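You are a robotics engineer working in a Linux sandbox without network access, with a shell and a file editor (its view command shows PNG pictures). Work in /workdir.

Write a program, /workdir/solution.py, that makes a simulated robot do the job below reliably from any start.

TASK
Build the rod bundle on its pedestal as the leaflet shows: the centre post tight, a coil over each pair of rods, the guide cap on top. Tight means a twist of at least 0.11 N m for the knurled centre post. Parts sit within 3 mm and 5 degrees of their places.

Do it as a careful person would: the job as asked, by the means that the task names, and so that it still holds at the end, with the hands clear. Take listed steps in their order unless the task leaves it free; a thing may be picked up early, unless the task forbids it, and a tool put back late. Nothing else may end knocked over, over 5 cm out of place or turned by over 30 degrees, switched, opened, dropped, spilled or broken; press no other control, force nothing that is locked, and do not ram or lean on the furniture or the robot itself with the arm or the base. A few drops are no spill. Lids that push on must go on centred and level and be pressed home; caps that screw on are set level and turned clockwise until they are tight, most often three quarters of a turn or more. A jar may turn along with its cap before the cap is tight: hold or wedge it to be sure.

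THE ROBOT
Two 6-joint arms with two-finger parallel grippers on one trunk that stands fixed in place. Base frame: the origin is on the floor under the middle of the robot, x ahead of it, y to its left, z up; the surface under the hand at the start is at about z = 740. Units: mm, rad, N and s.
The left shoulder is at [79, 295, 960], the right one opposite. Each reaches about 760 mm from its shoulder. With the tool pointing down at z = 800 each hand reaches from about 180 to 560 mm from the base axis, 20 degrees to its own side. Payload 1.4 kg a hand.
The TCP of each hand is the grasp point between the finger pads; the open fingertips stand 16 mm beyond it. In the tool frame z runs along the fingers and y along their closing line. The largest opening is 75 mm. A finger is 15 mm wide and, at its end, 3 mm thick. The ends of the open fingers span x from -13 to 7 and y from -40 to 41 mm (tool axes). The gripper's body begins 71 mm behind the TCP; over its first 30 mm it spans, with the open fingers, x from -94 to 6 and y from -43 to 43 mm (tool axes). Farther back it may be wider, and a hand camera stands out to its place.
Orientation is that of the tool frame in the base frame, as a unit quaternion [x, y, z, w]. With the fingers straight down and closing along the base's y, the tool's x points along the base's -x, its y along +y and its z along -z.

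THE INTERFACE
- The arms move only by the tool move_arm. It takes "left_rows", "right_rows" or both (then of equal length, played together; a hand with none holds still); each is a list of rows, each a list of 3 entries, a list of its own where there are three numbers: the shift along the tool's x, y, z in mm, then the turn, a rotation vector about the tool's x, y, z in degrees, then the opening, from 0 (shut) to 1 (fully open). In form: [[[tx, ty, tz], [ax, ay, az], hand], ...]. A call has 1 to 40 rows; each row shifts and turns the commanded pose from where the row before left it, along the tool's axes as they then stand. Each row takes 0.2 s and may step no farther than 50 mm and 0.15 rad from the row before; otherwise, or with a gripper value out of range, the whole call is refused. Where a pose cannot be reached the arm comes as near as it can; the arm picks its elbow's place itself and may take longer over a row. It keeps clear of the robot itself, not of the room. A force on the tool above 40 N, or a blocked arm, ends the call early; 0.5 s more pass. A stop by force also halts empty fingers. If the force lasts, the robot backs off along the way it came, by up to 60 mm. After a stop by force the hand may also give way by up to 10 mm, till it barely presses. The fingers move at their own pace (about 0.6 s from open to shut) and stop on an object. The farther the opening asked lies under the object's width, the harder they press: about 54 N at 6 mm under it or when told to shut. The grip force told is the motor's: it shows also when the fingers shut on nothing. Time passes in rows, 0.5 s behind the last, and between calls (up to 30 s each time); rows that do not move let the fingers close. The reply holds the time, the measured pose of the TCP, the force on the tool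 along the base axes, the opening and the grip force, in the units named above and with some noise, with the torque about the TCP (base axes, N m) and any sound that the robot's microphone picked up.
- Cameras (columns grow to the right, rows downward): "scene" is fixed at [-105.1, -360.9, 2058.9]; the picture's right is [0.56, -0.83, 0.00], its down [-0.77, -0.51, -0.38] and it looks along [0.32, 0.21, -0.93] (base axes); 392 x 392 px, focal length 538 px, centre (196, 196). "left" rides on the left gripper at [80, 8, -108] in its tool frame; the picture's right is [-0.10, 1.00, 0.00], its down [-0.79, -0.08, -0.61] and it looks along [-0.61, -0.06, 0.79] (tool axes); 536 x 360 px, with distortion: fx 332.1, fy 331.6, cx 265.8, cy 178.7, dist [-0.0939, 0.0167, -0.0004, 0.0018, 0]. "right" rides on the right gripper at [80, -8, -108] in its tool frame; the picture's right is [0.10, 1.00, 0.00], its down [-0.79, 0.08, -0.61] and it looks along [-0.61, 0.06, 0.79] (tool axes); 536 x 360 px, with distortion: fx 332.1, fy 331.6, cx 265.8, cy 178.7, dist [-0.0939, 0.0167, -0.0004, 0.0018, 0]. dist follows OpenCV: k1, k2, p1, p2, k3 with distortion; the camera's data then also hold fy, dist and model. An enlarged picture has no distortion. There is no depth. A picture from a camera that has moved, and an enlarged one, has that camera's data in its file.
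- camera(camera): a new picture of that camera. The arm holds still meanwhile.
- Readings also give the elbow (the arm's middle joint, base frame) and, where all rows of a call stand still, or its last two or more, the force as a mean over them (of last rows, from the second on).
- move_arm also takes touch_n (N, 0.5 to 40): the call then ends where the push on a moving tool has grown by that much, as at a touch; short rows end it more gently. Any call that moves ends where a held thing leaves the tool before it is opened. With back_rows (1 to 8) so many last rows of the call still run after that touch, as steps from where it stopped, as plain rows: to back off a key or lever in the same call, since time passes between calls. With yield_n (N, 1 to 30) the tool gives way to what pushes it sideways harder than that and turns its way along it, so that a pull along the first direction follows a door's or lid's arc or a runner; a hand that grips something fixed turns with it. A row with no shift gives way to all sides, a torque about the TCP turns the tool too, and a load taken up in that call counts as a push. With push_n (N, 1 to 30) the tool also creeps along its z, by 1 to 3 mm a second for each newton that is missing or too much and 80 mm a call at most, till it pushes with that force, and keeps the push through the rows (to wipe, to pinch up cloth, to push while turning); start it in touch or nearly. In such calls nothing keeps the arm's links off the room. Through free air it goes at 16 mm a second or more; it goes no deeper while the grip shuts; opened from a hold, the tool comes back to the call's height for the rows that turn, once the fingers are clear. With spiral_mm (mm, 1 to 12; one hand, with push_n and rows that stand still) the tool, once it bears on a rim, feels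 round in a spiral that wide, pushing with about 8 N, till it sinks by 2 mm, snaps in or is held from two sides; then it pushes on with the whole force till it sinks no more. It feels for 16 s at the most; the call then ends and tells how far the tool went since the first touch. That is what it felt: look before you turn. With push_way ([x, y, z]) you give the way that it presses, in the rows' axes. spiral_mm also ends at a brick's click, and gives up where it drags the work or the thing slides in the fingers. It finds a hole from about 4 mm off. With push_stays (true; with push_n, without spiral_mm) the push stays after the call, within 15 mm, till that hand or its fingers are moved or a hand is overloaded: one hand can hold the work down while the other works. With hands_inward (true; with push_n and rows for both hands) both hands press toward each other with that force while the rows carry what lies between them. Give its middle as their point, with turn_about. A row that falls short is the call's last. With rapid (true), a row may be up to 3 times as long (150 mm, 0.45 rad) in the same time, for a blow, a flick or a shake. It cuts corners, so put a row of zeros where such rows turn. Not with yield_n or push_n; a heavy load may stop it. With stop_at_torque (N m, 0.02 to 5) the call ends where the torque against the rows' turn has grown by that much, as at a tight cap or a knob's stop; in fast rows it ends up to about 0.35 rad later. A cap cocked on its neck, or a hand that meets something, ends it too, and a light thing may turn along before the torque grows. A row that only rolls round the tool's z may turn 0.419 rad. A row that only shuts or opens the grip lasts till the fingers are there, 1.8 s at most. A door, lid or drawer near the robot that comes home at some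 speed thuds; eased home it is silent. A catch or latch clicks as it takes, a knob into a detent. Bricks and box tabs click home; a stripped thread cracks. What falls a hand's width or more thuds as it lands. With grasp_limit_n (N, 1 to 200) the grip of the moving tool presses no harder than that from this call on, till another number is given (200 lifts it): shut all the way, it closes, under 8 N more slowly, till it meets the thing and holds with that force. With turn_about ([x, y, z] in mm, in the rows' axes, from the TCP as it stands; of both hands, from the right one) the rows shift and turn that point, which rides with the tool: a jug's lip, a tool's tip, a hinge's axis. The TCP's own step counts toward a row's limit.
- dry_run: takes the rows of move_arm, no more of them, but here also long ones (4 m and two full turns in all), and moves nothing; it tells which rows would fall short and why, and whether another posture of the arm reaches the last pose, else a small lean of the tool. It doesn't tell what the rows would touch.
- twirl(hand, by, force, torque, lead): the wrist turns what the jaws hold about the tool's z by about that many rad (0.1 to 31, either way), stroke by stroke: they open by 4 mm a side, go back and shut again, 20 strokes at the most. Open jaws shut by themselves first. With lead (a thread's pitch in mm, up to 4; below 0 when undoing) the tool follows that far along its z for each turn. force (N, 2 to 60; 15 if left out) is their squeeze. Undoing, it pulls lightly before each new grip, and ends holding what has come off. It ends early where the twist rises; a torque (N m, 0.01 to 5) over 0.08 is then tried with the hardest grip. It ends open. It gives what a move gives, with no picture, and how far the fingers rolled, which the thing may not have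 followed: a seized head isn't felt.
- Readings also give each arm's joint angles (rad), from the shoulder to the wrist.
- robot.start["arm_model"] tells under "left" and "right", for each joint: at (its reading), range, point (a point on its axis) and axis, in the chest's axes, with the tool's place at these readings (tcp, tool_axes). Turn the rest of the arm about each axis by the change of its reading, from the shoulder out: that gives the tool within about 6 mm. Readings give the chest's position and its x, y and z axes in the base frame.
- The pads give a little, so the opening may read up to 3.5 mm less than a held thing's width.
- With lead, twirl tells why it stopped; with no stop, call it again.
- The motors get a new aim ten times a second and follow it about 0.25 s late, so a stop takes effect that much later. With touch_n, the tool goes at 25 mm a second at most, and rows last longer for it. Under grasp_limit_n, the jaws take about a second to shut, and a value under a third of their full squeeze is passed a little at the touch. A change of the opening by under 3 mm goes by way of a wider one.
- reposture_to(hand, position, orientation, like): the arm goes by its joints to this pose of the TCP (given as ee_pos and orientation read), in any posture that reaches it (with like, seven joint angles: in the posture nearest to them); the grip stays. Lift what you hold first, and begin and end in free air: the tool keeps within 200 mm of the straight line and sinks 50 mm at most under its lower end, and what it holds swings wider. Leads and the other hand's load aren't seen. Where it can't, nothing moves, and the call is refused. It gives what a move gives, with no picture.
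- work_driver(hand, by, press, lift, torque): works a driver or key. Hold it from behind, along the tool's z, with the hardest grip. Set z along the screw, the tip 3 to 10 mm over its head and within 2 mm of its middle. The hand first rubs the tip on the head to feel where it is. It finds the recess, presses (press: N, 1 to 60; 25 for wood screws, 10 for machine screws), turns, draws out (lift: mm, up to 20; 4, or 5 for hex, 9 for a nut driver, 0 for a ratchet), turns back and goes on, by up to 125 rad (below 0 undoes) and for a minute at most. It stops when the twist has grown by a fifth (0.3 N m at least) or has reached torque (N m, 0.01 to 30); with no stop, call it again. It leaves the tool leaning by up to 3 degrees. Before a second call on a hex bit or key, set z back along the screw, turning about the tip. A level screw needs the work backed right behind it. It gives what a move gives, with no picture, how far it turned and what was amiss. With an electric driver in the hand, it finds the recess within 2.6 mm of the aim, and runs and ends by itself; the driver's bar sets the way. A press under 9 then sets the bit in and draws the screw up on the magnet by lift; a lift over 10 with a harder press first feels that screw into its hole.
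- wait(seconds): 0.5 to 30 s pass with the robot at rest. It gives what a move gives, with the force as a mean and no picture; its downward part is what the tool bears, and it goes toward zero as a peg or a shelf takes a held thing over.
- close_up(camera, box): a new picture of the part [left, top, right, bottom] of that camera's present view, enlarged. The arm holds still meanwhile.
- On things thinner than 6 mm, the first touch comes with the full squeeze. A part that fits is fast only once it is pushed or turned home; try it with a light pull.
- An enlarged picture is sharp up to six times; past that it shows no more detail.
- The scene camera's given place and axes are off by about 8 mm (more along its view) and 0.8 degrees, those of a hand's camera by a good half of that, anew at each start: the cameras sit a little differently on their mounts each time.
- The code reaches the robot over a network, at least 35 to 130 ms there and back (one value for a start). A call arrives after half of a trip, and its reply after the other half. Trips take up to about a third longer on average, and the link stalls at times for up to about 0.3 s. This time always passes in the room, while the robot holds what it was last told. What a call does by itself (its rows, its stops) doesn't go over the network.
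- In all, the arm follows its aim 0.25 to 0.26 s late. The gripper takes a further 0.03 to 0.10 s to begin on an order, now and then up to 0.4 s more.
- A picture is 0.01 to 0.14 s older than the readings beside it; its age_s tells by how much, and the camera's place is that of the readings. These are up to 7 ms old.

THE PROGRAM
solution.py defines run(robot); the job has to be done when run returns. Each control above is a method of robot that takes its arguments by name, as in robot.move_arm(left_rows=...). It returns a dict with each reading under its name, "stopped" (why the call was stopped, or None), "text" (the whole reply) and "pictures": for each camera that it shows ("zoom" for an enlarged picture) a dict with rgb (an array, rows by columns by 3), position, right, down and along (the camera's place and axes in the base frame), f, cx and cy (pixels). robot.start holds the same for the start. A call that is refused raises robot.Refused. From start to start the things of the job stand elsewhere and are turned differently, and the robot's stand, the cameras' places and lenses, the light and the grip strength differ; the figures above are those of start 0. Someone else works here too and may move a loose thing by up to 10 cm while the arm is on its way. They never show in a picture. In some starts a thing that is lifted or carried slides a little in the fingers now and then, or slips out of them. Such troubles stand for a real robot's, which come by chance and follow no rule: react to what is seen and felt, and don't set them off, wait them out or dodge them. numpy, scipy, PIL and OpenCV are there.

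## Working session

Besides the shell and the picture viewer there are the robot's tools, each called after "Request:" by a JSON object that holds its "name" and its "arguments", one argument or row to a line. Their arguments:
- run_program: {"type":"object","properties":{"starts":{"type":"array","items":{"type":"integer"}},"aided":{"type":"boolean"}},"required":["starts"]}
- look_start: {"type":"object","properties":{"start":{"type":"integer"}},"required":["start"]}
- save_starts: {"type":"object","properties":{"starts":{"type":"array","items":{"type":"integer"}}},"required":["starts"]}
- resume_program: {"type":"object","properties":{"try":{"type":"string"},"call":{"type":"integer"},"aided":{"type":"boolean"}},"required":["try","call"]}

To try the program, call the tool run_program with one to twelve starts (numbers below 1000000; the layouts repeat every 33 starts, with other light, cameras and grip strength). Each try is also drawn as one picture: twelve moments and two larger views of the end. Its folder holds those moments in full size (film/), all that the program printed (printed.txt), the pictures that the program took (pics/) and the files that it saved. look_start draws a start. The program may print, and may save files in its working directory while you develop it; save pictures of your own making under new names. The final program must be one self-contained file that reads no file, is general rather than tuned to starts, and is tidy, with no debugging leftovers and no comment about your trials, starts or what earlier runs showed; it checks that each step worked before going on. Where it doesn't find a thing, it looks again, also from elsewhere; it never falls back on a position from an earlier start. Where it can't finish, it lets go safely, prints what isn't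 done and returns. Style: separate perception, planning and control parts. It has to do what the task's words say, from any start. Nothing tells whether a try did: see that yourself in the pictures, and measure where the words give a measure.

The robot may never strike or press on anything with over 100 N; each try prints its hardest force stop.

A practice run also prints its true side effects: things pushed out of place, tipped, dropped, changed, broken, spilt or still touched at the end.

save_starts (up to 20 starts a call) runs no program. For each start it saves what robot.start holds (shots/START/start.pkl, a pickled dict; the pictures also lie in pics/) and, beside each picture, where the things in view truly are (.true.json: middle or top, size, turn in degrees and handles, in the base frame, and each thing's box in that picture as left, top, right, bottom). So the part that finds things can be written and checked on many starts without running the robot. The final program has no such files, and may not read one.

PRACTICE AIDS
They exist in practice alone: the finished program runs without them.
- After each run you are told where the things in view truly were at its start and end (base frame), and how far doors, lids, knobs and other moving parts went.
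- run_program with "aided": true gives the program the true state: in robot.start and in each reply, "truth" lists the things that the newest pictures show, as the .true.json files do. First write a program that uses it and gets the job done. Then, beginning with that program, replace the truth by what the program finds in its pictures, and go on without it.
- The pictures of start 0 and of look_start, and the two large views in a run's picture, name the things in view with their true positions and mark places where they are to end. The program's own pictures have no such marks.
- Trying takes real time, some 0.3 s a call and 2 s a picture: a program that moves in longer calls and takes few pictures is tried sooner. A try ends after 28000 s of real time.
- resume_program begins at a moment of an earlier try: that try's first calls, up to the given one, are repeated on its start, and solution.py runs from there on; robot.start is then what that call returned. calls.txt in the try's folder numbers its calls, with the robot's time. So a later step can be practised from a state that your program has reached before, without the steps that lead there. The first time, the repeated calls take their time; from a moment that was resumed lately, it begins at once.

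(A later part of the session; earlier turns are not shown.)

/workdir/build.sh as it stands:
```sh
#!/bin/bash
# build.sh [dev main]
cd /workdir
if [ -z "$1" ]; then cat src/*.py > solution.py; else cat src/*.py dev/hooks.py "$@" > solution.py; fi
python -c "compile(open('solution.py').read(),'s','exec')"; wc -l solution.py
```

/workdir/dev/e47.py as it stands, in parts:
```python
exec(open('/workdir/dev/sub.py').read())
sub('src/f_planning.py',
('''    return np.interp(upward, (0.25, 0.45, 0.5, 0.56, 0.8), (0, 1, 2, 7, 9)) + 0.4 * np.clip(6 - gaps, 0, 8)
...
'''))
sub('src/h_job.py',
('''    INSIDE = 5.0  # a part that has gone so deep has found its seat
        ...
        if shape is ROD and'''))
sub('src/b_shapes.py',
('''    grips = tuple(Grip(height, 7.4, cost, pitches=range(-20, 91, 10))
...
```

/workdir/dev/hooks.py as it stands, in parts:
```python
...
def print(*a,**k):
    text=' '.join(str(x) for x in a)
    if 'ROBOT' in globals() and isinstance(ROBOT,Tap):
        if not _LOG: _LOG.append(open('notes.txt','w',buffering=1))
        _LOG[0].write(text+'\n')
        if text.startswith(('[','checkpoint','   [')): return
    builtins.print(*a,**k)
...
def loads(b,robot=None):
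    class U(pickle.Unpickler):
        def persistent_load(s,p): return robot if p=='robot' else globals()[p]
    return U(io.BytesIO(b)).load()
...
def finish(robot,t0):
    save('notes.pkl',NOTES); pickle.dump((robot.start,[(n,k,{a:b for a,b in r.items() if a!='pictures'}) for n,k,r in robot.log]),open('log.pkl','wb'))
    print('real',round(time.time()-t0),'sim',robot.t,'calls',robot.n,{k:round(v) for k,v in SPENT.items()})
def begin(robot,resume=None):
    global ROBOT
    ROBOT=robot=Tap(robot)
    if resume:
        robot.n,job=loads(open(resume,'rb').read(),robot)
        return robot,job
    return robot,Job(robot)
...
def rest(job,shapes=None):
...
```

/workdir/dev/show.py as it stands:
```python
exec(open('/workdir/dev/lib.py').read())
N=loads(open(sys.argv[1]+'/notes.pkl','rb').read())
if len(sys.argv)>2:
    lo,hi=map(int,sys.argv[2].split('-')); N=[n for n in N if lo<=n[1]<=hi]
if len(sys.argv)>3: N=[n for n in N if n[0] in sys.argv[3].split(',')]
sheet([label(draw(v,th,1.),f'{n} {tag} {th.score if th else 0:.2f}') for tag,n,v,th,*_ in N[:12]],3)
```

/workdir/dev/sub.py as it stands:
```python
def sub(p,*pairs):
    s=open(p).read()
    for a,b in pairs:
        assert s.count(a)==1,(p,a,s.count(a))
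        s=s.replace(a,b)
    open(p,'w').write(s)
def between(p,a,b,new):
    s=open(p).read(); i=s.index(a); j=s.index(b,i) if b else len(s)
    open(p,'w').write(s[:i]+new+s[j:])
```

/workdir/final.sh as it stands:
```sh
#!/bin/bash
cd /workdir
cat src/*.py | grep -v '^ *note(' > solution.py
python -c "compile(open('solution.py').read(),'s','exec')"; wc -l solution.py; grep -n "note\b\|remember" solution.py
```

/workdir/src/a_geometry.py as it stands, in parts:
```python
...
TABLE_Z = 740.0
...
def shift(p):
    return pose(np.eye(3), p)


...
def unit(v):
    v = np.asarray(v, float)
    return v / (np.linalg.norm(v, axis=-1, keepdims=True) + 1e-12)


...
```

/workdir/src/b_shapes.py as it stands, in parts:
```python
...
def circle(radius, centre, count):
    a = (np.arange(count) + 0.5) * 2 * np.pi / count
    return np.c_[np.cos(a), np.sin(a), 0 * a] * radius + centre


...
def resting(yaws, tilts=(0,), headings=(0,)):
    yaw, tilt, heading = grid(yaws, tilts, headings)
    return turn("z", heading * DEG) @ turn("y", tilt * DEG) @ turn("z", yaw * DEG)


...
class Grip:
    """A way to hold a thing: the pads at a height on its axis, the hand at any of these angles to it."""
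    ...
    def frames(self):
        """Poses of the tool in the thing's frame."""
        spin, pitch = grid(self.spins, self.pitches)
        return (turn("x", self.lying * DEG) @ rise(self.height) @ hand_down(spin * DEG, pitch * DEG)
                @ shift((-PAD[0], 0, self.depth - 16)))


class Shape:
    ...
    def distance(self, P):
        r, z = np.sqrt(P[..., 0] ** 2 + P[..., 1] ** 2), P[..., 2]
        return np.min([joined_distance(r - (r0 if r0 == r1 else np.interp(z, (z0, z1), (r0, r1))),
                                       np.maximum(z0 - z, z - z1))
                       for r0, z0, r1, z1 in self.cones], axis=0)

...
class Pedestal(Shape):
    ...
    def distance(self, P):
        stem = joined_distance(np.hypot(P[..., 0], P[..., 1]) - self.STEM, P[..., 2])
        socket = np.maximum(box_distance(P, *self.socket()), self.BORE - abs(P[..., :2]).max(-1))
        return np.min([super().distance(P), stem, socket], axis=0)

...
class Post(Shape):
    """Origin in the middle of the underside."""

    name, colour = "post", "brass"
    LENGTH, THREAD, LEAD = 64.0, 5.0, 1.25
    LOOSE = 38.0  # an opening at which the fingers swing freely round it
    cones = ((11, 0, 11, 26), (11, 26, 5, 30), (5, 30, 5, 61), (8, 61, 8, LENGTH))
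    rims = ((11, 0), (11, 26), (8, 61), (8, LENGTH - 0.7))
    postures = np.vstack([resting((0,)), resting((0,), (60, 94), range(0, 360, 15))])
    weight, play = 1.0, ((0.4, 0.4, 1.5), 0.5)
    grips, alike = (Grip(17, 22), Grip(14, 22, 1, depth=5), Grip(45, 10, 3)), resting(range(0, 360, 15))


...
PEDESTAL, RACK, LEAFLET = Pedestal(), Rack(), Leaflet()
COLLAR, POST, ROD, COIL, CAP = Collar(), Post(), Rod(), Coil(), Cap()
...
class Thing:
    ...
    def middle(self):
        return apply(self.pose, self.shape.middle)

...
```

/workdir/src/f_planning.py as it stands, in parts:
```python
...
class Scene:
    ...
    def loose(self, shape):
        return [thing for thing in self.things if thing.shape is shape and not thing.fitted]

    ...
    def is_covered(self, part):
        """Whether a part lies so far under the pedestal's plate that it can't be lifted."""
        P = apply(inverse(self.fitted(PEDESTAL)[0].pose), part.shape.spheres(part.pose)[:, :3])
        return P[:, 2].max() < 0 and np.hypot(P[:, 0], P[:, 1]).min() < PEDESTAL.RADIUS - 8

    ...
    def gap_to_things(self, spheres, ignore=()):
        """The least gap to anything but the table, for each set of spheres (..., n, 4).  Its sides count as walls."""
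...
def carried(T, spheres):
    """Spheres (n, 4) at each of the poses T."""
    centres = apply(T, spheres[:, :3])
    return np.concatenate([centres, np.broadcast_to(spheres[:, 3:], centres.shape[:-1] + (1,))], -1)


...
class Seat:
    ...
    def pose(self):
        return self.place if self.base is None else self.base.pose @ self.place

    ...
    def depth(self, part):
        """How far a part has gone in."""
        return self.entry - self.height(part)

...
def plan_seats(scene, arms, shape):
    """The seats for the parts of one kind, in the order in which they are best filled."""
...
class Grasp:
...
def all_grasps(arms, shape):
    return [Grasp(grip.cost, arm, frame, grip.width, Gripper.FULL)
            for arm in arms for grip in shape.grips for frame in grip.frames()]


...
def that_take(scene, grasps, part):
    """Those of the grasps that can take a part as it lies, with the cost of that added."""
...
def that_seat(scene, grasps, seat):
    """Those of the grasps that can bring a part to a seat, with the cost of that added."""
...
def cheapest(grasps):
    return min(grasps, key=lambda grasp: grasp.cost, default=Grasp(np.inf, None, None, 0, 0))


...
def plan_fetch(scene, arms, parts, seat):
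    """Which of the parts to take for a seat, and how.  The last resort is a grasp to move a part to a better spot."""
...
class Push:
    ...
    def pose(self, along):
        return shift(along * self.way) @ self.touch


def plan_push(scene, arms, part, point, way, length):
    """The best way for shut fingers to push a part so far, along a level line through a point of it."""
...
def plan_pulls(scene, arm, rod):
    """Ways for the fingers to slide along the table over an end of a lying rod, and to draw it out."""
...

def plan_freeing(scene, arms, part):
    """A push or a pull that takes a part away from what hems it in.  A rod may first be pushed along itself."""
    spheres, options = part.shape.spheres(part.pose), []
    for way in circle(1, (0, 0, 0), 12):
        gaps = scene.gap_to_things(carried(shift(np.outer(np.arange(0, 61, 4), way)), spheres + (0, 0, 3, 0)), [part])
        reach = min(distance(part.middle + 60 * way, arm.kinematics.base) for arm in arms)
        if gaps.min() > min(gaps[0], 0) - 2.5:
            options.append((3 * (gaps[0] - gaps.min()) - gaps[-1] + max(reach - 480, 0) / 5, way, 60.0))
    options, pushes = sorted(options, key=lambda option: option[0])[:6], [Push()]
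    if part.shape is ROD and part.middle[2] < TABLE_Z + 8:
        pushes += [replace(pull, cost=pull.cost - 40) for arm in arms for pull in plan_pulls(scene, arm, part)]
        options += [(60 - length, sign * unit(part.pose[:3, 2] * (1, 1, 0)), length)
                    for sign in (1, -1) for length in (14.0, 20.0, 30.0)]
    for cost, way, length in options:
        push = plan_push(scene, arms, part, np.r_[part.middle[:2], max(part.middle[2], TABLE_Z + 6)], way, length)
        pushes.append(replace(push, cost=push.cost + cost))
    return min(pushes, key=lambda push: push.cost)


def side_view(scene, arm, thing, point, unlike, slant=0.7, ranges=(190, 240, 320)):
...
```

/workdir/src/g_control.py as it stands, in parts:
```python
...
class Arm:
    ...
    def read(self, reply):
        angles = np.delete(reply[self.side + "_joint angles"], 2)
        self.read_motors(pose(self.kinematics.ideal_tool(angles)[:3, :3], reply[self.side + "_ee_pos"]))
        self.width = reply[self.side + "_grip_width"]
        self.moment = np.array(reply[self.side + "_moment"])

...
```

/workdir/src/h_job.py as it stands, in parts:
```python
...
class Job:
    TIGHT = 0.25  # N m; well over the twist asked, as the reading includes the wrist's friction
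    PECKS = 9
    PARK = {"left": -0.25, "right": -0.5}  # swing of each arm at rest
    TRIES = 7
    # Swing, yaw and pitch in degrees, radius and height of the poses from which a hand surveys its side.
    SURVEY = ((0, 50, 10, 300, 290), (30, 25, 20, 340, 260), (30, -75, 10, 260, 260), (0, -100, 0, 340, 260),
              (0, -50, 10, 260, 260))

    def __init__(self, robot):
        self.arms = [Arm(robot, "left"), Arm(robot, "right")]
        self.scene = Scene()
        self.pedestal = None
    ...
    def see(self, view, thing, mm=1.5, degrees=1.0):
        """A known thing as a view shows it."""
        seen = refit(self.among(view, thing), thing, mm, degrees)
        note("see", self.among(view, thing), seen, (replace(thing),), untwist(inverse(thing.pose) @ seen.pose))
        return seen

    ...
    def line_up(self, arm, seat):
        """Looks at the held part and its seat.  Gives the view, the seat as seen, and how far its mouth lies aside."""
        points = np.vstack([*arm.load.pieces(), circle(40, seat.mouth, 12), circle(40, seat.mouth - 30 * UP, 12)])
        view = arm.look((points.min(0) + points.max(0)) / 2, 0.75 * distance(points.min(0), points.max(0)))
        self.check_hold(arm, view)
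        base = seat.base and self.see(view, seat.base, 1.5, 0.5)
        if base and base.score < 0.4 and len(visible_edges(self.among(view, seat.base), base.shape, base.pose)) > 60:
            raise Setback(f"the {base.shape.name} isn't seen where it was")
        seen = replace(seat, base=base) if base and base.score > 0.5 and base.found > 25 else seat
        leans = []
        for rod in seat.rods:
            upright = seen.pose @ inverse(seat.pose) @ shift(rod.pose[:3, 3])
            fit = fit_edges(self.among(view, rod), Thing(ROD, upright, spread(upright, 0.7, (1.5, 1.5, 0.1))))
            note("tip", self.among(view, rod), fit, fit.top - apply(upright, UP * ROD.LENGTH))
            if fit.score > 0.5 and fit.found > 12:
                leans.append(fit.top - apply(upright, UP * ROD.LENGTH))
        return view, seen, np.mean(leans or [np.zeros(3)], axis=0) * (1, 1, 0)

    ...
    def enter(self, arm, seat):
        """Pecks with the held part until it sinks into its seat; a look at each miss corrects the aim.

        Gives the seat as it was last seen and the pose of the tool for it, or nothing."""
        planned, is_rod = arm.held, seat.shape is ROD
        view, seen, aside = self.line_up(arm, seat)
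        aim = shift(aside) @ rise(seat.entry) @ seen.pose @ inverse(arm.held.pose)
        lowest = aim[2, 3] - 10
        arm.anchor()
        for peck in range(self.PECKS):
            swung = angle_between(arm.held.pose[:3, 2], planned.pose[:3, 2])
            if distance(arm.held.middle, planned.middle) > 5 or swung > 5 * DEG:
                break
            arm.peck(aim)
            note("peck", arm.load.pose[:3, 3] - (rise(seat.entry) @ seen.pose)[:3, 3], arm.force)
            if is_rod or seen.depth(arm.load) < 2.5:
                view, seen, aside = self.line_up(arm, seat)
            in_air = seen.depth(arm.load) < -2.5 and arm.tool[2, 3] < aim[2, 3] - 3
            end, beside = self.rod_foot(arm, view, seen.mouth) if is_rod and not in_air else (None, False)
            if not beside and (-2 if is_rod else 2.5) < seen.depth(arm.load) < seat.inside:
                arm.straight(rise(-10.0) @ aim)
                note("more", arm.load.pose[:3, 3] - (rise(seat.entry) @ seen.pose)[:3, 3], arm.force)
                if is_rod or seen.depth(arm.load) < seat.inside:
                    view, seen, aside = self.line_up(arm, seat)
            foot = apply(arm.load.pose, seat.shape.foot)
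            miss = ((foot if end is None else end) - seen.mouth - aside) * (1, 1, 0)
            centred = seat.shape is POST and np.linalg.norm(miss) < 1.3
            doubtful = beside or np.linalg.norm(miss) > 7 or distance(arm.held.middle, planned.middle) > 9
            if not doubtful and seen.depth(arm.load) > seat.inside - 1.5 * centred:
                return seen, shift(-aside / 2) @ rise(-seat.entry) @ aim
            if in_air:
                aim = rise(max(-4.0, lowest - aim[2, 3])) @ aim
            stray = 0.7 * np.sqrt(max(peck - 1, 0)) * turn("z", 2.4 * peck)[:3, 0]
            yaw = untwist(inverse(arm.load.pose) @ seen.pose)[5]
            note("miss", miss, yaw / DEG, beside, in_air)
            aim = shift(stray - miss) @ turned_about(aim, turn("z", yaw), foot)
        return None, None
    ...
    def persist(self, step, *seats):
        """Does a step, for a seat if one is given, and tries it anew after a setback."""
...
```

```bash
cd /workdir; python - <<'E'
exec(open('dev/sub.py').read())
sub('src/h_job.py',
("""        base = seat.base and self.see(view, seat.base, 1.5, 0.5)
""","""        base = seat.base and self.see(view, seat.base, 1.5, 0.5)
        if base and base.score < 0.7:
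            base = max(base, self.see(view, seat.base, 3.0, 0.5), key=merit)
"""),
("""        planned, is_rod = arm.held, seat.shape is ROD
""","""        planned, is_rod, is_post = arm.held, seat.shape is ROD, seat.shape is POST
"""),
("""            if is_rod or seen.depth(arm.load) < 2.5:
""","""            if is_rod or is_post or seen.depth(arm.load) < 2.5:
"""),
("""                if is_rod or seen.depth(arm.load) < seat.inside:
""","""                if is_rod or is_post or seen.depth(arm.load) < seat.inside:
"""),
("""            centred = seat.shape is POST and np.linalg.norm(miss) < 1.3
            doubtful = beside or np.linalg.norm(miss) > 7 or distance(arm.held.middle, planned.middle) > 9
""","""            centred, blind = is_post and np.linalg.norm(miss) < 1.3, is_post and seat.base and seen is seat
            doubtful = beside or blind or np.linalg.norm(miss) > 7 or distance(arm.held.middle, planned.middle) > 9
"""))
E
cat > dev/q47.py <<'E'
exec(open('/workdir/dev/lib.py').read())
n,job=loads(open('runs/043_start125/job_77.pkl','rb').read(),None)
sc=job.scene
for t in sc.things:
    if t.shape is not ROD: print(t.shape.name,t.middle,t.pose[:3,3],t.pose[:3,0])
post=sc.loose(POST)[0]; seat=plan_seats(sc,job.arms,POST)[0]
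for grip in POST.grips+(Grip(62,16),Grip(62,16,depth=5),Grip(20,22),Grip(22,22,depth=5),Grip(17,22,pitches=range(-60,-29,10))):
    G=[Grasp(0,arm,f,grip.width,75) for arm in job.arms for f in grip.frames()]
    T=that_take(sc,G,post); S=that_seat(sc,T,seat)
    print(grip,len(T),len(S)); note_=lambda g: g.arm and (g.arm.side,round(g.cost,1),g.opening,(post.pose@g.frame)[:3,2])
    print('  ',note_(cheapest(T)),note_(cheapest(S)))
E
python dev/q47.py; grep -v " see: \| tip: \|arrived" runs/043_start125/notes.txt | cut -c1-170 | sed -n 22,36p
```

```text
pedestal [481.    34.99 756.  ] [481.    34.99 772.  ] [ 1.   -0.01  0.  ]
leaflet [728.48  44.76 873.37] [641.    46.67 740.  ] [ 1.   -0.02  0.  ]
post [596.46  23.22 749.97] [575.3   46.79 754.5 ] [-0.1   0.1  -0.99]
cap [ 333.54 -280.47  759.36] [ 333.46 -280.42  750.36] [-0.65 -0.76  0.  ]
coil [337.83 143.12 760.99] [337.83 143.12 760.99] [-0.14  0.99 -0.01]
coil [335.53   9.66 759.82] [335.53   9.66 759.82] [-0.44  0.89 -0.06]
coil [409.83 243.58 761.49] [409.83 243.58 761.49] [ 0.09  1.   -0.01]
coil [636.53 385.03 760.54] [636.53 385.03 760.54] [ 1.   -0.05 -0.01]
rack [508.73 258.7  756.45] [508.72 258.71 765.45] [ 1.   -0.06  0.  ]
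collar [481.11  35.18 805.53] [481.11  35.18 806.03] [ 1.   -0.01  0.  ]
Grip(height=17, width=22, cost=0.0, spins=range(0, 360, 15), pitches=range(-30, 91, 10), depth=8.0, lying=0.0) 0 0
   None None
Grip(height=14, width=22, cost=1, spins=range(0, 360, 15), pitches=range(-30, 91, 10), depth=5, lying=0.0) 0 0
   None None
Grip(height=45, width=10, cost=3, spins=range(0, 360, 15), pitches=range(-30, 91, 10), depth=8.0, lying=0.0) 0 0
   None None
Grip(height=62, width=16, cost=0.0, spins=range(0, 360, 15), pitches=range(-30, 91, 10), depth=8.0, lying=0.0) 0 0
   None None
Grip(height=62, width=16, cost=0.0, spins=range(0, 360, 15), pitches=range(-30, 91, 10), depth=5, lying=0.0) 0 0
   None None
Grip(height=20, width=22, cost=0.0, spins=range(0, 360, 15), pitches=range(-30, 91, 10), depth=8.0, lying=0.0) 0 0
   None None
Grip(height=22, width=22, cost=0.0, spins=range(0, 360, 15), pitches=range(-30, 91, 10), depth=5, lying=0.0) 0 0
   None None
Grip(height=17, width=22, cost=0.0, spins=range(0, 360, 15), pitches=range(-60, -29, 10), depth=8.0, lying=0.0) 0 0
   None None
[68 107s] peck: [ 0.5 -2.  -1.6] [-4.7  3.8  0.8]
[69 107s] held: collar [481.5  31.1 813.6] tilt 0.7 sc 0.87/202 [-0. -0.  0. -0. -0. -0.]
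[69 107s] miss: [ 0.4 -3.8  0. ] 0.38 False False
[70 110s] peck: [-3.2  0.4 -0.3] [ 3.3 -2.5  3.2]
[71 110s] held: collar [478.5  34.5 813.2] tilt 0.7 sc 0.87/201 [-0. -0.  0.  0.  0. -0.]
[71 110s] miss: [-3.1 -1.2  0. ] 0.18 False False
[72 112s] peck: [-0.9  0.3 -8.2] [-1.4  0.2 -1. ]
[73 113s] sink: [-0.7  0.4  0.6] 0.00 [ 1.1 -1.9  0.9]
[77 117s] confirm: collar [481.1  35.2 805.5] tilt 0.3 sc 0.86/225 [ 0.1  0.2  0.  -0.2 -0.2  0.3] 0.16 True 0.69
checkpoint 77
[79 121s] inspect: post [599.5  17.7 752.1] tilt 98.2 sc 0.67/74
[79 121s] inspect: post [587.5  30.7 771.6] tilt 1.7 sc 0.90/92
[79 121s] grasp: left cost 7.5 w 10/34 pitch 30 h 45 post [587.5  30.7 771.6] tilt 1.7 sc 0.90/49
[81 124s] above: post [589.   31.3 770.8] tilt 0.9 sc 0.85/82 [ 1.8  0.2 -0.8 -0.7 -0.4  0.1]
[86 129s] closed: 13.50 [ 0.3  0.9  1.4 -0.2 -0.  -0.1]
```

```bash
cd /workdir; sed -i 's/^post=sc.loose(POST)\[0\];/post=sc.loose(POST)[0]; post.pose=shift((588,31,740.));/' dev/q47.py; python dev/q47.py | tail -16; python dev/show.py runs/043_start125 77-92 inspect,above
```

```text
Grip(height=17, width=22, cost=0.0, spins=range(0, 360, 15), pitches=range(-30, 91, 10), depth=8.0, lying=0.0) 1 1
   ('left', np.float64(7.2), np.float64(32.0), array([ 0.43, -0.25, -0.87])) ('left', np.float64(9.4), np.float64(32.0), array([ 0.43, -0.25, -0.87]))
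Grip(height=14, width=22, cost=1, spins=range(0, 360, 15), pitches=range(-30, 91, 10), depth=5, lying=0.0) 0 0
   None None
Grip(height=45, width=10, cost=3, spins=range(0, 360, 15), pitches=range(-30, 91, 10), depth=8.0, lying=0.0) 20 20
   ('left', np.float64(2.1), np.float64(34.0), array([ 0.43, -0.25, -0.87])) ('left', np.float64(4.0), np.float64(34.0), array([ 0.43, -0.25, -0.87]))
Grip(height=62, width=16, cost=0.0, spins=range(0, 360, 15), pitches=range(-30, 91, 10), depth=8.0, lying=0.0) 32 32
   ('left', np.float64(1.9), np.float64(40.0), array([ 0.56, -0.32, -0.77])) ('left', np.float64(4.2), np.float64(40.0), array([ 0.43, -0.25, -0.87]))
Grip(height=62, width=16, cost=0.0, spins=range(0, 360, 15), pitches=range(-30, 91, 10), depth=5, lying=0.0) 33 33
   ('left', np.float64(1.9), np.float64(40.0), array([ 0.56, -0.32, -0.77])) ('left', np.float64(4.2), np.float64(40.0), array([ 0.43, -0.25, -0.87]))
Grip(height=20, width=22, cost=0.0, spins=range(0, 360, 15), pitches=range(-30, 91, 10), depth=8.0, lying=0.0) 1 1
   ('left', np.float64(5.0), np.float64(32.0), array([ 0.43, -0.25, -0.87])) ('left', np.float64(7.1), np.float64(32.0), array([ 0.43, -0.25, -0.87]))
Grip(height=22, width=22, cost=0.0, spins=range(0, 360, 15), pitches=range(-30, 91, 10), depth=5, lying=0.0) 4 4
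   ('left', np.float64(4.3), np.float64(38.0), array([ 0.43, -0.25, -0.87])) ('left', np.float64(6.3), np.float64(38.0), array([ 0.43, -0.25, -0.87]))
Grip(height=17, width=22, cost=0.0, spins=range(0, 360, 15), pitches=range(-60, -29, 10), depth=8.0, lying=0.0) 0 0
   None None
```

View /workdir/v/a.png

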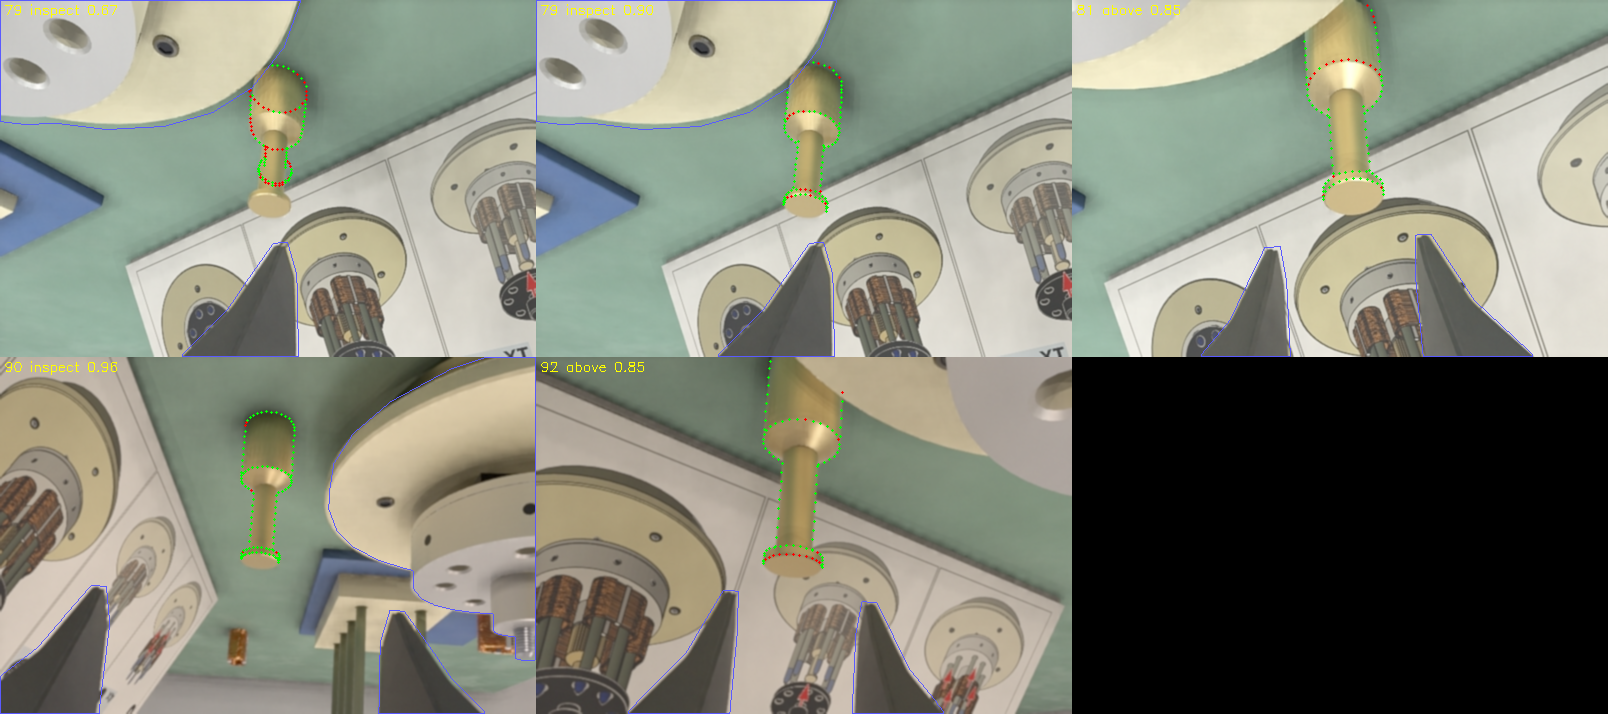

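```bash
cd /workdir; python - <<'E'
exec(open('dev/sub.py').read())
sub('src/b_shapes.py',
("""    grips, alike = (Grip(17, 22), Grip(14, 22, 1, depth=5), Grip(45, 10, 3)), resting(range(0, 360, 15))
""","""    grips = (Grip(17, 22), Grip(14, 22, 1, depth=5), Grip(21, 22, 1.5, depth=5), Grip(62, 16, 9))
    alike = resting(range(0, 360, 15))
"""))
E
cat > dev/q48.py <<'E'
exec(open('/workdir/dev/lib.py').read())
n,job=loads(open('runs/043_start99/job_75.pkl','rb').read(),None)
N=loads(open('runs/043_start99/notes.pkl','rb').read())
sc=job.scene
seat=plan_seats(sc,job.arms,POST)[0]
post=sc.loose(POST)[0]
for t in sc.things:
    if t.shape is not ROD: print(t.shape.name,t.middle)
for call in (110,125,141):
    th=[x for x in N if x[1]==call and x[0].startswith('inspect')][-1][3]
    post.pose=th.pose; print(call,post.middle,post.pose[:3,2],'covered',sc.is_covered(post))
    t=time.time(); g,_=plan_fetch(sc,job.arms,[post],seat); print('  grasp',g.cost,g.width,round(time.time()-t,1))
    G=that_take(sc,all_grasps(job.arms,POST),post); print('  any',len(G))
    t=time.time(); p=plan_freeing(sc,job.arms,post); print('  push',p.cost,p.way,p.length,round(time.time()-t,1))
    for sign in (1,-1):
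        for L in (20.,35.,50.):
            p=plan_push(sc,job.arms,post,post.middle,sign*unit(post.pose[:3,2]*(1,1,0)),L); print('    along',sign,L,p.cost,p.arm and p.touch[:3,2])
E
python dev/q48.py
```

```text
pedestal [370.51 -66.6  756.  ]
leaflet [632.33 -50.25 873.37]
post [ 407.6 -161.9  766.9]
cap [ 405.3  -378.24  764.86]
coil [388.41 291.85 760.71]
coil [330.24 231.3  762.67]
coil [263.4  -28.19 760.27]
coil [248.91 198.38 760.84]
rack [405.44 148.36 756.64]
collar [370.22 -66.73 805.3 ]
110 [423.24   4.84 771.  ] [ 0.32  0.31 -0.9 ] covered False
  grasp inf 0 0.5
  any 0
  push 4.394761233917457 [-0.71  0.71  0.  ] 60.0 3.2
    along 1 20.0 inf None
    along 1 35.0 inf None
    along 1 50.0 inf None
    along -1 20.0 inf None
    along -1 35.0 inf None
    along -1 50.0 inf None
125 [312.01   9.11 750.02] [-0.89 -0.46  0.01] covered False
  grasp inf 0 1.4
  any 0
  push 17.17313067448686 [0.97 0.26 0.  ] 60.0 3.8
    along 1 20.0 18.865312738408402 [ 0.25 -0.43 -0.87]
    along 1 35.0 18.865312738408402 [ 0.25 -0.43 -0.87]
    along 1 50.0 18.865312738408402 [ 0.25 -0.43 -0.87]
    along -1 20.0 inf None
    along -1 35.0 inf None
    along -1 50.0 inf None
141 [333.88  -2.24 750.85] [-0.79 -0.61 -0.  ] covered True
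  grasp inf 0 0.5
  any 0
  push inf None 0.0 3.5
    along 1 20.0 inf None
    along 1 35.0 inf None
    along 1 50.0 inf None
    along -1 20.0 inf None
    along -1 35.0 inf None
    along -1 50.0 inf None
```

```bash
cd /workdir; python - <<'E'
exec(open('dev/sub.py').read())
sub('src/b_shapes.py',
("""Grip(21, 22, 1.5, depth=5), Grip(62, 16, 9))
""","""Grip(21, 22, 1.5, depth=5), Grip(62, 16, 9),
             Grip(11, 22, 2, pitches=range(100, 211, 10)))
"""))
between('src/f_planning.py','def plan_freeing','    for cost, way, length in options:','''def plan_freeing(scene, arms, part):
    """A push or a pull that takes a part away from what hems it in or hangs over it.

    A long part may first be pushed along itself."""
    spheres, options = part.shape.spheres(part.pose) + (0, 0, 3, 0), []
    overhead = np.maximum(spheres, (-np.inf, -np.inf, TABLE_Z + PEDESTAL.HEIGHT - PEDESTAL.PLATE / 2, 0))
    for way in circle(1, (0, 0, 0), 12):
        moves = shift(np.outer(np.arange(0, 61, 4), way))
        gaps = np.transpose([scene.gap_to_things(carried(moves, level), [part]) for level in (spheres, overhead)])
        reach = min(distance(part.middle + 60 * way, arm.kinematics.base) for arm in arms)
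        if all(gaps.min(0) > np.minimum(gaps[0], 0) - 2.5):
            options.append((np.mean(3 * (gaps[0] - gaps.min(0)) - gaps[-1]) + max(reach - 480, 0) / 5, way, 60.0))
    options, pushes = sorted(options, key=lambda option: option[0])[:6], [Push()]
    if part.shape is ROD and part.middle[2] < TABLE_Z + 8:
        pushes += [replace(pull, cost=pull.cost - 40) for arm in arms for pull in plan_pulls(scene, arm, part)]
    if part.shape in (ROD, POST) and part.middle[2] < TABLE_Z + 14:
        options += [(60 - length, sign * unit(part.pose[:3, 2] * (1, 1, 0)), length)
                    for sign in (1, -1) for length in (14.0, 20.0, 30.0, 45.0)]
''')
E
python dev/q48.py | grep -v along | tail -12
```

```text
110 [423.24   4.84 771.  ] [ 0.32  0.31 -0.9 ] covered False
  grasp 104.35255314235143 22 8.4
  any 41
  push 4.169023221596965 [-0.71  0.71  0.  ] 60.0 3.1
125 [312.01   9.11 750.02] [-0.89 -0.46  0.01] covered False
  grasp inf 0 1.5
  any 0
  push 33.865312738408406 [-0.89 -0.46  0.  ] 45.0 9.5
141 [333.88  -2.24 750.85] [-0.79 -0.61 -0.  ] covered True
  grasp inf 0 0.3
  any 0
  push inf None 0.0 9.9
```

```bash
cd /workdir; sed -i 's/    TRIES = 7/    TRIES = 9/' src/h_job.py; cat > dev/m8.py <<'E'
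def run(robot):
    t0=time.time(); robot,job=begin(robot,'/workdir/runs/043_start99/job_75.pkl')
    try:
        rest(job,(COLLAR,POST)) if False else (job.seats.__setitem__(POST,plan_seats(job.scene,job.arms,POST)),job.persist(job.screw_on,job.seats[POST][0]))
    except Exception: traceback.print_exc(file=sys.stdout)
    finish(robot,t0)
E
./build.sh dev/m8.py
```

```text
3035 solution.py
```

Request:
{"name": "resume_program", "arguments": {
  "try": "043_start99",
  "call": 75,
  "aided": true
}}

```text
start 99: the program ran to its end; ended at 303 s after 76 calls; force stops 0; side effects: none; picture: runs/044_start99/film.png
truly, at the start (base frame, mm): rod collar middle [233.0, -294.0, 772.0], turned -3.0 degrees; blue-tipped rod middle [386.0, 212.0, 810.0], turned -90.0 degrees; blue-tipped rod middle [386.0, 174.0, 810.0], turned -90.0 degrees; blue-tipped rod middle [386.0, 136.0, 810.0], turned -90.0 degrees; blue-tipped rod middle [386.0, 98.0, 810.0], turned -90.0 degrees; blue-tipped rod middle [430.0, 212.0, 810.0], turned -90.0 degrees; blue-tipped rod middle [430.0, 174.0, 810.0], turned -90.0 degrees; blue-tipped rod middle [430.0, 136.0, 810.0], turned -90.0 degrees; blue-tipped rod middle [430.0, 98.0, 810.0], turned -90.0 degrees; tied copper coil middle [250.0, 206.0, 757.0], turned -172.0 degrees; tied copper coil middle [271.0, -23.0, 757.0], turned 6.0 degrees; tied copper coil middle [391.0, 296.0, 757.0], turned -88.0 degrees; tied copper coil middle [331.0, 234.0, 765.0], turned -180.0 degrees; guide cap middle [424.0, -371.0, 765.0], turned 78.0 degrees; knurled centre post middle [421.0, -153.0, 765.0], turned -65.0 degrees; setting pedestal middle [380.0, -60.0, 761.0], turned -90.0 degrees
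truly, at the end (base frame, mm): rod collar middle [380.0, -60.0, 805.0], turned -91.0 degrees; blue-tipped rod middle [386.0, 212.0, 810.0], turned -90.0 degrees; blue-tipped rod middle [386.0, 174.0, 810.0], turned -90.0 degrees; blue-tipped rod middle [386.0, 136.0, 810.0], turned -90.0 degrees; blue-tipped rod middle [386.0, 98.0, 810.0], turned -90.0 degrees; blue-tipped rod middle [430.0, 212.0, 810.0], turned -90.0 degrees; blue-tipped rod middle [430.0, 174.0, 810.0], turned -90.0 degrees; blue-tipped rod middle [430.0, 136.0, 810.0], turned -90.0 degrees; blue-tipped rod middle [430.0, 98.0, 810.0], turned -90.0 degrees; tied copper coil middle [250.0, 206.0, 757.0], turned -172.0 degrees; tied copper coil middle [271.0, -23.0, 757.0], turned 6.0 degrees; tied copper coil middle [391.0, 296.0, 757.0], turned -88.0 degrees; tied copper coil middle [331.0, 234.0, 765.0], turned -180.0 degrees; guide cap middle [424.0, -371.0, 765.0], turned 78.0 degrees; knurled centre post middle [380.0, -60.0, 858.0], turned -109.0 degrees; setting pedestal middle [380.0, -60.0, 761.0], turned -90.0 degrees
real 241 sim 302.6 calls 151 {'move_arm': 209, 'close_up': 9}
```

```bash
cd /workdir; grep -v "arrived" runs/044_start99/notes.txt | cut -c1-170; sed -i 's#043_start99/job_75#043_start125/job_77#' dev/m8.py; ./build.sh dev/m8.py
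```

```text
[78 132s] inspect: post [ 412.6 -160.2  762.5] tilt 62.1 sc 0.99/94
[79 146s] grasp: right cost 15.1 w 22/32 pitch 70 h 15 post [ 412.6 -160.2  762.5] tilt 62.1 sc 0.99/80
[81 150s] above: post [ 408.1 -160.6  763.8] tilt 61.2 sc 0.91/93 [-0.8  4.6 -0.1  0.1 -1.   0. ]
[85 155s] closed: 21.20 [ 0.1 -1.5  0.2  0.2  0.2 -0.1]
[87 157s] place: post [370.  -66.6 830.8] 0 9.91
[89 169s] held: post [371.7 -66.4 894.1] tilt 1.1 sc 0.86/82 [ 1.7  0.1  0.3 -0.  -0.5  0.3]
[89 169s] see: collar [369.  -66.3 803.4] tilt 1.2 sc 0.42/34 [-1.2  0.4 -1.9 -0.7 -0.2 -0.1]
[89 169s] see: collar [368.2 -67.6 802. ] tilt 0.7 sc 0.91/67 [-2.  -0.9 -3.3  0.9  0.2  0. ]
[90 171s] peck: [-1.9 -0.4 -8.4] [0.8 1.3 1.7]
[91 171s] held: post [366.9 -68.2 858.8] tilt 0.9 sc 0.88/76 [-0.1 -0.   0.1  0.  -0.6 -0.1]
[91 171s] see: collar [368.2 -68.3 802.7] tilt 1.7 sc 0.35/62 [-2.  -1.6 -2.6 -1.2 -0.4 -0. ]
[91 171s] see: collar [366.7 -67.9 801.1] tilt 0.3 sc 0.77/97 [-3.5 -1.2 -4.2  0.3  0.7 -0.1]
[95 175s] see: pedestal [370.5 -66.6 756. ] tilt 0.0 sc 0.00/0 [0. 0. 0. 0. 0. 0.]
[95 175s] see: collar [368.5 -66.5 805.1] tilt 0.5 sc 0.82/33 [-1.8  0.1 -0.2 -0.   0.  -0. ]
[95 175s] confirm: post [369.  -65.9 862.1] tilt 1.0 sc 0.61/66 [-0.6  0.3 -0.7 -0.4 -0.3 -0. ] 0.54 False 0.90
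[98 183s] see: pedestal [368.6 -67.6 753.6] tilt 0.2 sc 0.95/36 [-2.  -1.  -2.4 -0.1 -0.1 -0. ]
[98 183s] see: collar [370.9 -66.5 805.6] tilt 0.2 sc 0.85/203 [ 0.7  0.3  0.3  0.3  0.3 -0.1]
[98 183s] confirm: post [369.8 -66.4 862.7] tilt 0.7 sc 0.94/90 [ 0.2  0.1 -0.   0.1 -0.3 -0. ] 0.54 True 0.69
[98 183s] stroke: right 34
[102 201s] turn: 0.62 False 21.30 [-9. 16.  6.]
[108 216s] turn: 1.24 False 21.30 [-14.  16.   6.]
[113 229s] turn: 1.87 False 21.60 [-10.   8.   6.]
[118 244s] turn: 2.49 False 21.20 [-14.  14.   5.]
[123 258s] turn: 3.11 False 21.50 [-1. 16.  6.]
[129 272s] turn: 3.73 False 21.60 [-2.  6.  3.]
   [134] move_arm {'rapid': True, 'stop_at_torque': 0.08} STOP: stopped in row 7 (right hand): the torque grew by the amount asked; the commanded pose is now the measured
[134 283s] turn: 3.95 True 21.40 [-7. -3. -9.]
[145 294s] tighten: [ 0. 18. 24. 22. 28.]
[149 298s] see: pedestal [371.9 -67.8 756.2] tilt 0.1 sc 0.95/80 [ 1.4 -1.1  0.2 -0.1 -0.1 -0.2]
[149 298s] see: collar [370.4 -66.8 806. ] tilt 0.1 sc 0.98/227 [ 0.2 -0.   0.7  0.4  0.5 -0.9]
[149 298s] confirm: post [369.6 -66.4 857.1] tilt 1.1 sc 0.79/83 [ 0.1  0.  -0.7 -0.1 -0.5  0. ] 0.54 True 0.79
[151 303s] see: pedestal [372.1 -67.9 755.6] tilt 0.3 sc 0.92/98 [ 1.5 -1.2 -0.4 -0.2 -0.2 -0.3]
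[151 303s] confirm: collar [370.4 -66.7 805.5] tilt 0.2 sc 0.95/197 [-0.1 -0.1 -0.   0.2 -0.1 -1.1] 0.16 True 0.41
real 241 sim 302.6 calls 151 {'move_arm': 209, 'close_up': 9}
3035 solution.py
```

Request:
{"name": "resume_program", "arguments": {
  "try": "043_start125",
  "call": 77,
  "aided": true
}}

```text
start 125: the program ran to its end; ended at 301 s after 97 calls; force stops 0; side effects: none; picture: runs/045_start125/film.png
truly, at the start (base frame, mm): rod collar middle [328.0, -97.0, 772.0], turned 81.0 degrees; blue-tipped rod middle [487.0, 322.0, 810.0], turned -93.0 degrees; blue-tipped rod middle [485.0, 284.0, 810.0], turned -93.0 degrees; blue-tipped rod middle [483.0, 246.0, 810.0], turned -93.0 degrees; blue-tipped rod middle [481.0, 208.0, 810.0], turned -93.0 degrees; blue-tipped rod middle [531.0, 319.0, 810.0], turned -93.0 degrees; blue-tipped rod middle [529.0, 282.0, 810.0], turned -93.0 degrees; blue-tipped rod middle [527.0, 244.0, 810.0], turned -93.0 degrees; blue-tipped rod middle [524.0, 206.0, 810.0], turned -93.0 degrees; tied copper coil middle [407.0, 249.0, 765.0], turned 84.0 degrees; tied copper coil middle [635.0, 396.0, 757.0], turned -2.0 degrees; tied copper coil middle [335.0, 10.0, 757.0], turned 119.0 degrees; tied copper coil middle [337.0, 147.0, 757.0], turned 99.0 degrees; guide cap middle [337.0, -279.0, 757.0], turned 50.0 degrees; knurled centre post middle [588.0, 37.0, 772.0], turned -92.0 degrees; setting pedestal middle [480.0, 40.0, 761.0], turned -90.0 degrees
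truly, at the end (base frame, mm): rod collar middle [480.0, 40.0, 805.0], turned 89.0 degrees; blue-tipped rod middle [487.0, 322.0, 810.0], turned -93.0 degrees; blue-tipped rod middle [485.0, 284.0, 810.0], turned -93.0 degrees; blue-tipped rod middle [483.0, 246.0, 810.0], turned -93.0 degrees; blue-tipped rod middle [481.0, 208.0, 810.0], turned -93.0 degrees; blue-tipped rod middle [531.0, 319.0, 810.0], turned -93.0 degrees; blue-tipped rod middle [529.0, 282.0, 810.0], turned -93.0 degrees; blue-tipped rod middle [527.0, 244.0, 810.0], turned -93.0 degrees; blue-tipped rod middle [524.0, 206.0, 810.0], turned -93.0 degrees; tied copper coil middle [407.0, 249.0, 765.0], turned 84.0 degrees; tied copper coil middle [635.0, 396.0, 757.0], turned -2.0 degrees; tied copper coil middle [337.0, 147.0, 757.0], turned 99.0 degrees; guide cap middle [337.0, -279.0, 757.0], turned 50.0 degrees; knurled centre post middle [480.0, 40.0, 858.0], turned -94.0 degrees; setting pedestal middle [480.0, 40.0, 761.0], turned -90.0 degrees; collar board middle [500.0, -193.0, 749.0], turned -93.0 degrees
real 207 sim 300.8 calls 174 {'move_arm': 195, 'close_up': 7}
```

```bash
cd /workdir; grep -v "arrived\| see: \| turn: " runs/045_start125/notes.txt | cut -c1-150; sed 's/^    try:/    type(POST).grips=(replace(POST.grips[0],cost=50),POST.grips[3])\n    try:/' dev/m8.py > dev/m9.py; ./build.sh dev/m9.py
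```

```text
[79 121s] inspect: post [599.1  17.6 752. ] tilt 97.0 sc 0.63/68
[79 121s] inspect: post [587.7  30.  770.6] tilt 0.3 sc 0.96/98
[79 121s] grasp: left cost 8.6 w 22/32 pitch 30 h 24 post [587.7  30.  770.6] tilt 0.3 sc 0.96/49
[81 124s] above: post [590.8  30.5 769.6] tilt 1.0 sc 0.92/89 [ 2.8  0.9 -0.9  0.6  0.7 -0. ]
[89 132s] closed: 21.00 [ 3.6 -0.1  1.4  0.1  0.5 -0.1]
[91 134s] place: post [481.   35.3 831. ] 0 2.17
[93 138s] held: post [481.9  35.2 902. ] tilt 2.2 sc 0.90/74 [ 0.7 -0.3 -1.4  0.1 -0.5  0.1]
[94 140s] peck: [ 0.6  0.5 -7.9] [-0.6  0.5  2.4]
[95 140s] held: post [480.7  36.1 861.5] tilt 0.5 sc 0.93/76 [ 0.1  0.  -0.3 -0.  -0.2 -0.1]
[99 144s] confirm: post [480.9  35.6 863.2] tilt 0.3 sc 0.85/95 [-0.1  0.2  0.2 -0.1  0.   0. ] 0.54 True 0.92
[99 144s] stroke: left 23
   [155] move_arm {'rapid': True, 'stop_at_torque': 0.08} STOP: stopped in row 5 (left hand): the torque grew by the amount asked; the commanded pose 
[168 292s] tighten: [ 0.  8. 13. 17. 16. 19. 38.]
[172 296s] confirm: post [481.   35.5 857.5] tilt 0.7 sc 0.88/98 [-0.3 -0.1 -0.5 -0.3  0.7  0. ] 0.54 True 0.91
[174 301s] confirm: collar [481.2  35.  805.3] tilt 0.5 sc 0.90/188 [ 0.2  0.  -0.2  0.  -0.5 -1. ] 0.25 True 0.56
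real 207 sim 300.8 calls 174 {'move_arm': 195, 'close_up': 7}
3036 solution.py
```

Request:
{"name": "resume_program", "arguments": {
  "try": "043_start125",
  "call": 77,
  "aided": true
}}

```text
start 125: the program ran to its end; ended at 297 s after 94 calls; force stops 0; side effects: none; picture: runs/046_start125/film.png
truly, at the start (base frame, mm): rod collar middle [328.0, -97.0, 772.0], turned 81.0 degrees; blue-tipped rod middle [487.0, 322.0, 810.0], turned -93.0 degrees; blue-tipped rod middle [485.0, 284.0, 810.0], turned -93.0 degrees; blue-tipped rod middle [483.0, 246.0, 810.0], turned -93.0 degrees; blue-tipped rod middle [481.0, 208.0, 810.0], turned -93.0 degrees; blue-tipped rod middle [531.0, 319.0, 810.0], turned -93.0 degrees; blue-tipped rod middle [529.0, 282.0, 810.0], turned -93.0 degrees; blue-tipped rod middle [527.0, 244.0, 810.0], turned -93.0 degrees; blue-tipped rod middle [524.0, 206.0, 810.0], turned -93.0 degrees; tied copper coil middle [407.0, 249.0, 765.0], turned 84.0 degrees; tied copper coil middle [635.0, 396.0, 757.0], turned -2.0 degrees; tied copper coil middle [335.0, 10.0, 757.0], turned 119.0 degrees; tied copper coil middle [337.0, 147.0, 757.0], turned 99.0 degrees; guide cap middle [337.0, -279.0, 757.0], turned 50.0 degrees; knurled centre post middle [588.0, 37.0, 772.0], turned -92.0 degrees; setting pedestal middle [480.0, 40.0, 761.0], turned -90.0 degrees
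truly, at the end (base frame, mm): rod collar middle [480.0, 40.0, 805.0], turned 89.0 degrees; blue-tipped rod middle [487.0, 322.0, 810.0], turned -93.0 degrees; blue-tipped rod middle [485.0, 284.0, 810.0], turned -93.0 degrees; blue-tipped rod middle [483.0, 246.0, 810.0], turned -93.0 degrees; blue-tipped rod middle [481.0, 208.0, 810.0], turned -93.0 degrees; blue-tipped rod middle [531.0, 319.0, 810.0], turned -93.0 degrees; blue-tipped rod middle [529.0, 282.0, 810.0], turned -93.0 degrees; blue-tipped rod middle [527.0, 244.0, 810.0], turned -93.0 degrees; blue-tipped rod middle [524.0, 206.0, 810.0], turned -93.0 degrees; tied copper coil middle [407.0, 249.0, 765.0], turned 84.0 degrees; tied copper coil middle [635.0, 396.0, 757.0], turned -2.0 degrees; tied copper coil middle [337.0, 147.0, 757.0], turned 99.0 degrees; guide cap middle [337.0, -279.0, 757.0], turned 50.0 degrees; knurled centre post middle [480.0, 40.0, 858.0], turned -94.0 degrees; setting pedestal middle [480.0, 40.0, 761.0], turned -90.0 degrees; collar board middle [500.0, -193.0, 749.0], turned -93.0 degrees
real 179 sim 296.9 calls 171 {'move_arm': 170, 'close_up': 6}
```

```bash
cd /workdir; grep -v "arrived\| see: \| turn: " runs/046_start125/notes.txt | cut -c1-150; ./final.sh; awk 'length>120' solution.py | wc -l; cat dev/judge.py
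```

```text
[79 121s] inspect: post [600.3  17.4 752.7] tilt 96.9 sc 0.64/72
[79 121s] inspect: post [588.7  29.9 771.5] tilt 0.1 sc 0.98/103
[79 121s] grasp: left cost 13.3 w 16/40 pitch 30 h 62 post [588.7  29.9 771.5] tilt 0.1 sc 0.98/49
[81 123s] above: post [589.7  31.  769.8] tilt 0.6 sc 0.95/76 [ 0.6  1.2 -1.7  0.3  0.6  0. ]
[86 129s] closed: 14.60 [ 1.   0.4  1.7 -0.   0.1 -0.1]
[88 132s] place: post [481.   35.3 831. ] 0 2.12
[90 136s] held: post [482.2  33.9 895.5] tilt 0.9 sc 0.95/88 [-0.2 -0.3  0.   0.3  0.1 -0.9]
[91 138s] peck: [-0.3 -0.  -8. ] [-3.9  3.2  0.3]
[92 138s] held: post [480.3  35.7 861.3] tilt 0.4 sc 0.94/88 [-0.1 -0.   0.  -0.  -0.1  0.2]
[96 142s] confirm: post [480.9  35.  862.2] tilt 0.1 sc 0.96/89 [-0.1 -0.3 -0.9  0.1  0.1 -0. ] 0.54 False 0.94
[96 142s] stroke: left 23
   [152] move_arm {'rapid': True, 'stop_at_torque': 0.08} STOP: stopped in row 5 (left hand): the torque grew by the amount asked; the commanded pose 
[165 288s] tighten: [ 0. 13. 20. 22. 24. 20. 41.]
[169 292s] confirm: post [481.1  35.4 857.5] tilt 0.6 sc 0.87/97 [-0.2 -0.1 -0.6 -0.3  0.6  0. ] 0.54 True 0.87
[171 297s] confirm: collar [481.2  35.  805.3] tilt 0.6 sc 0.91/187 [ 0.2  0.  -0.2  0.  -0.6 -0.6] 0.25 True 0.63
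real 179 sim 296.9 calls 171 {'move_arm': 170, 'close_up': 6}
2884 solution.py
0
import sys,re,numpy as np
# judge.py "<truly at the end line>"
def judge(line):
    T=[(m[0].strip(),np.array(eval(m[1])),float(m[2])) for m in re.findall(r'([a-z\- ]+) middle (\[[^\]]+\]), turned (-?[\d.]+)',line)]
    g=lambda n:[t for t in T if t[0].endswith(n)]
    c=g('rod collar')[0]; print('collar',c[1],c[2])
    o=np.round(c[1][:2],0)
    for n,z in(('post',858),('cap',907)):
        for t in g(n): print(n,t[1]-np.r_[o,z],(t[2]-c[2]+45)%90-45)
    for t in g('coil'):
        d=t[1][:2]-o; k=np.round(np.arctan2(d[1],d[0])/np.pi*2)*np.pi/2
        e=d-28.37*np.array([np.cos(k),np.sin(k)]); print('coil',e.round(1),round(float(np.hypot(*e)),1),t[1][2]-823,(t[2]+45)%90-45)
    print('rods',len(g('rod')),[(round(float(np.hypot(*(t[1][:2]-o))),0),t[1][2]) for t in g('tipped rod')])
judge(sys.argv[1] if len(sys.argv)>1 else sys.stdin.read())
```

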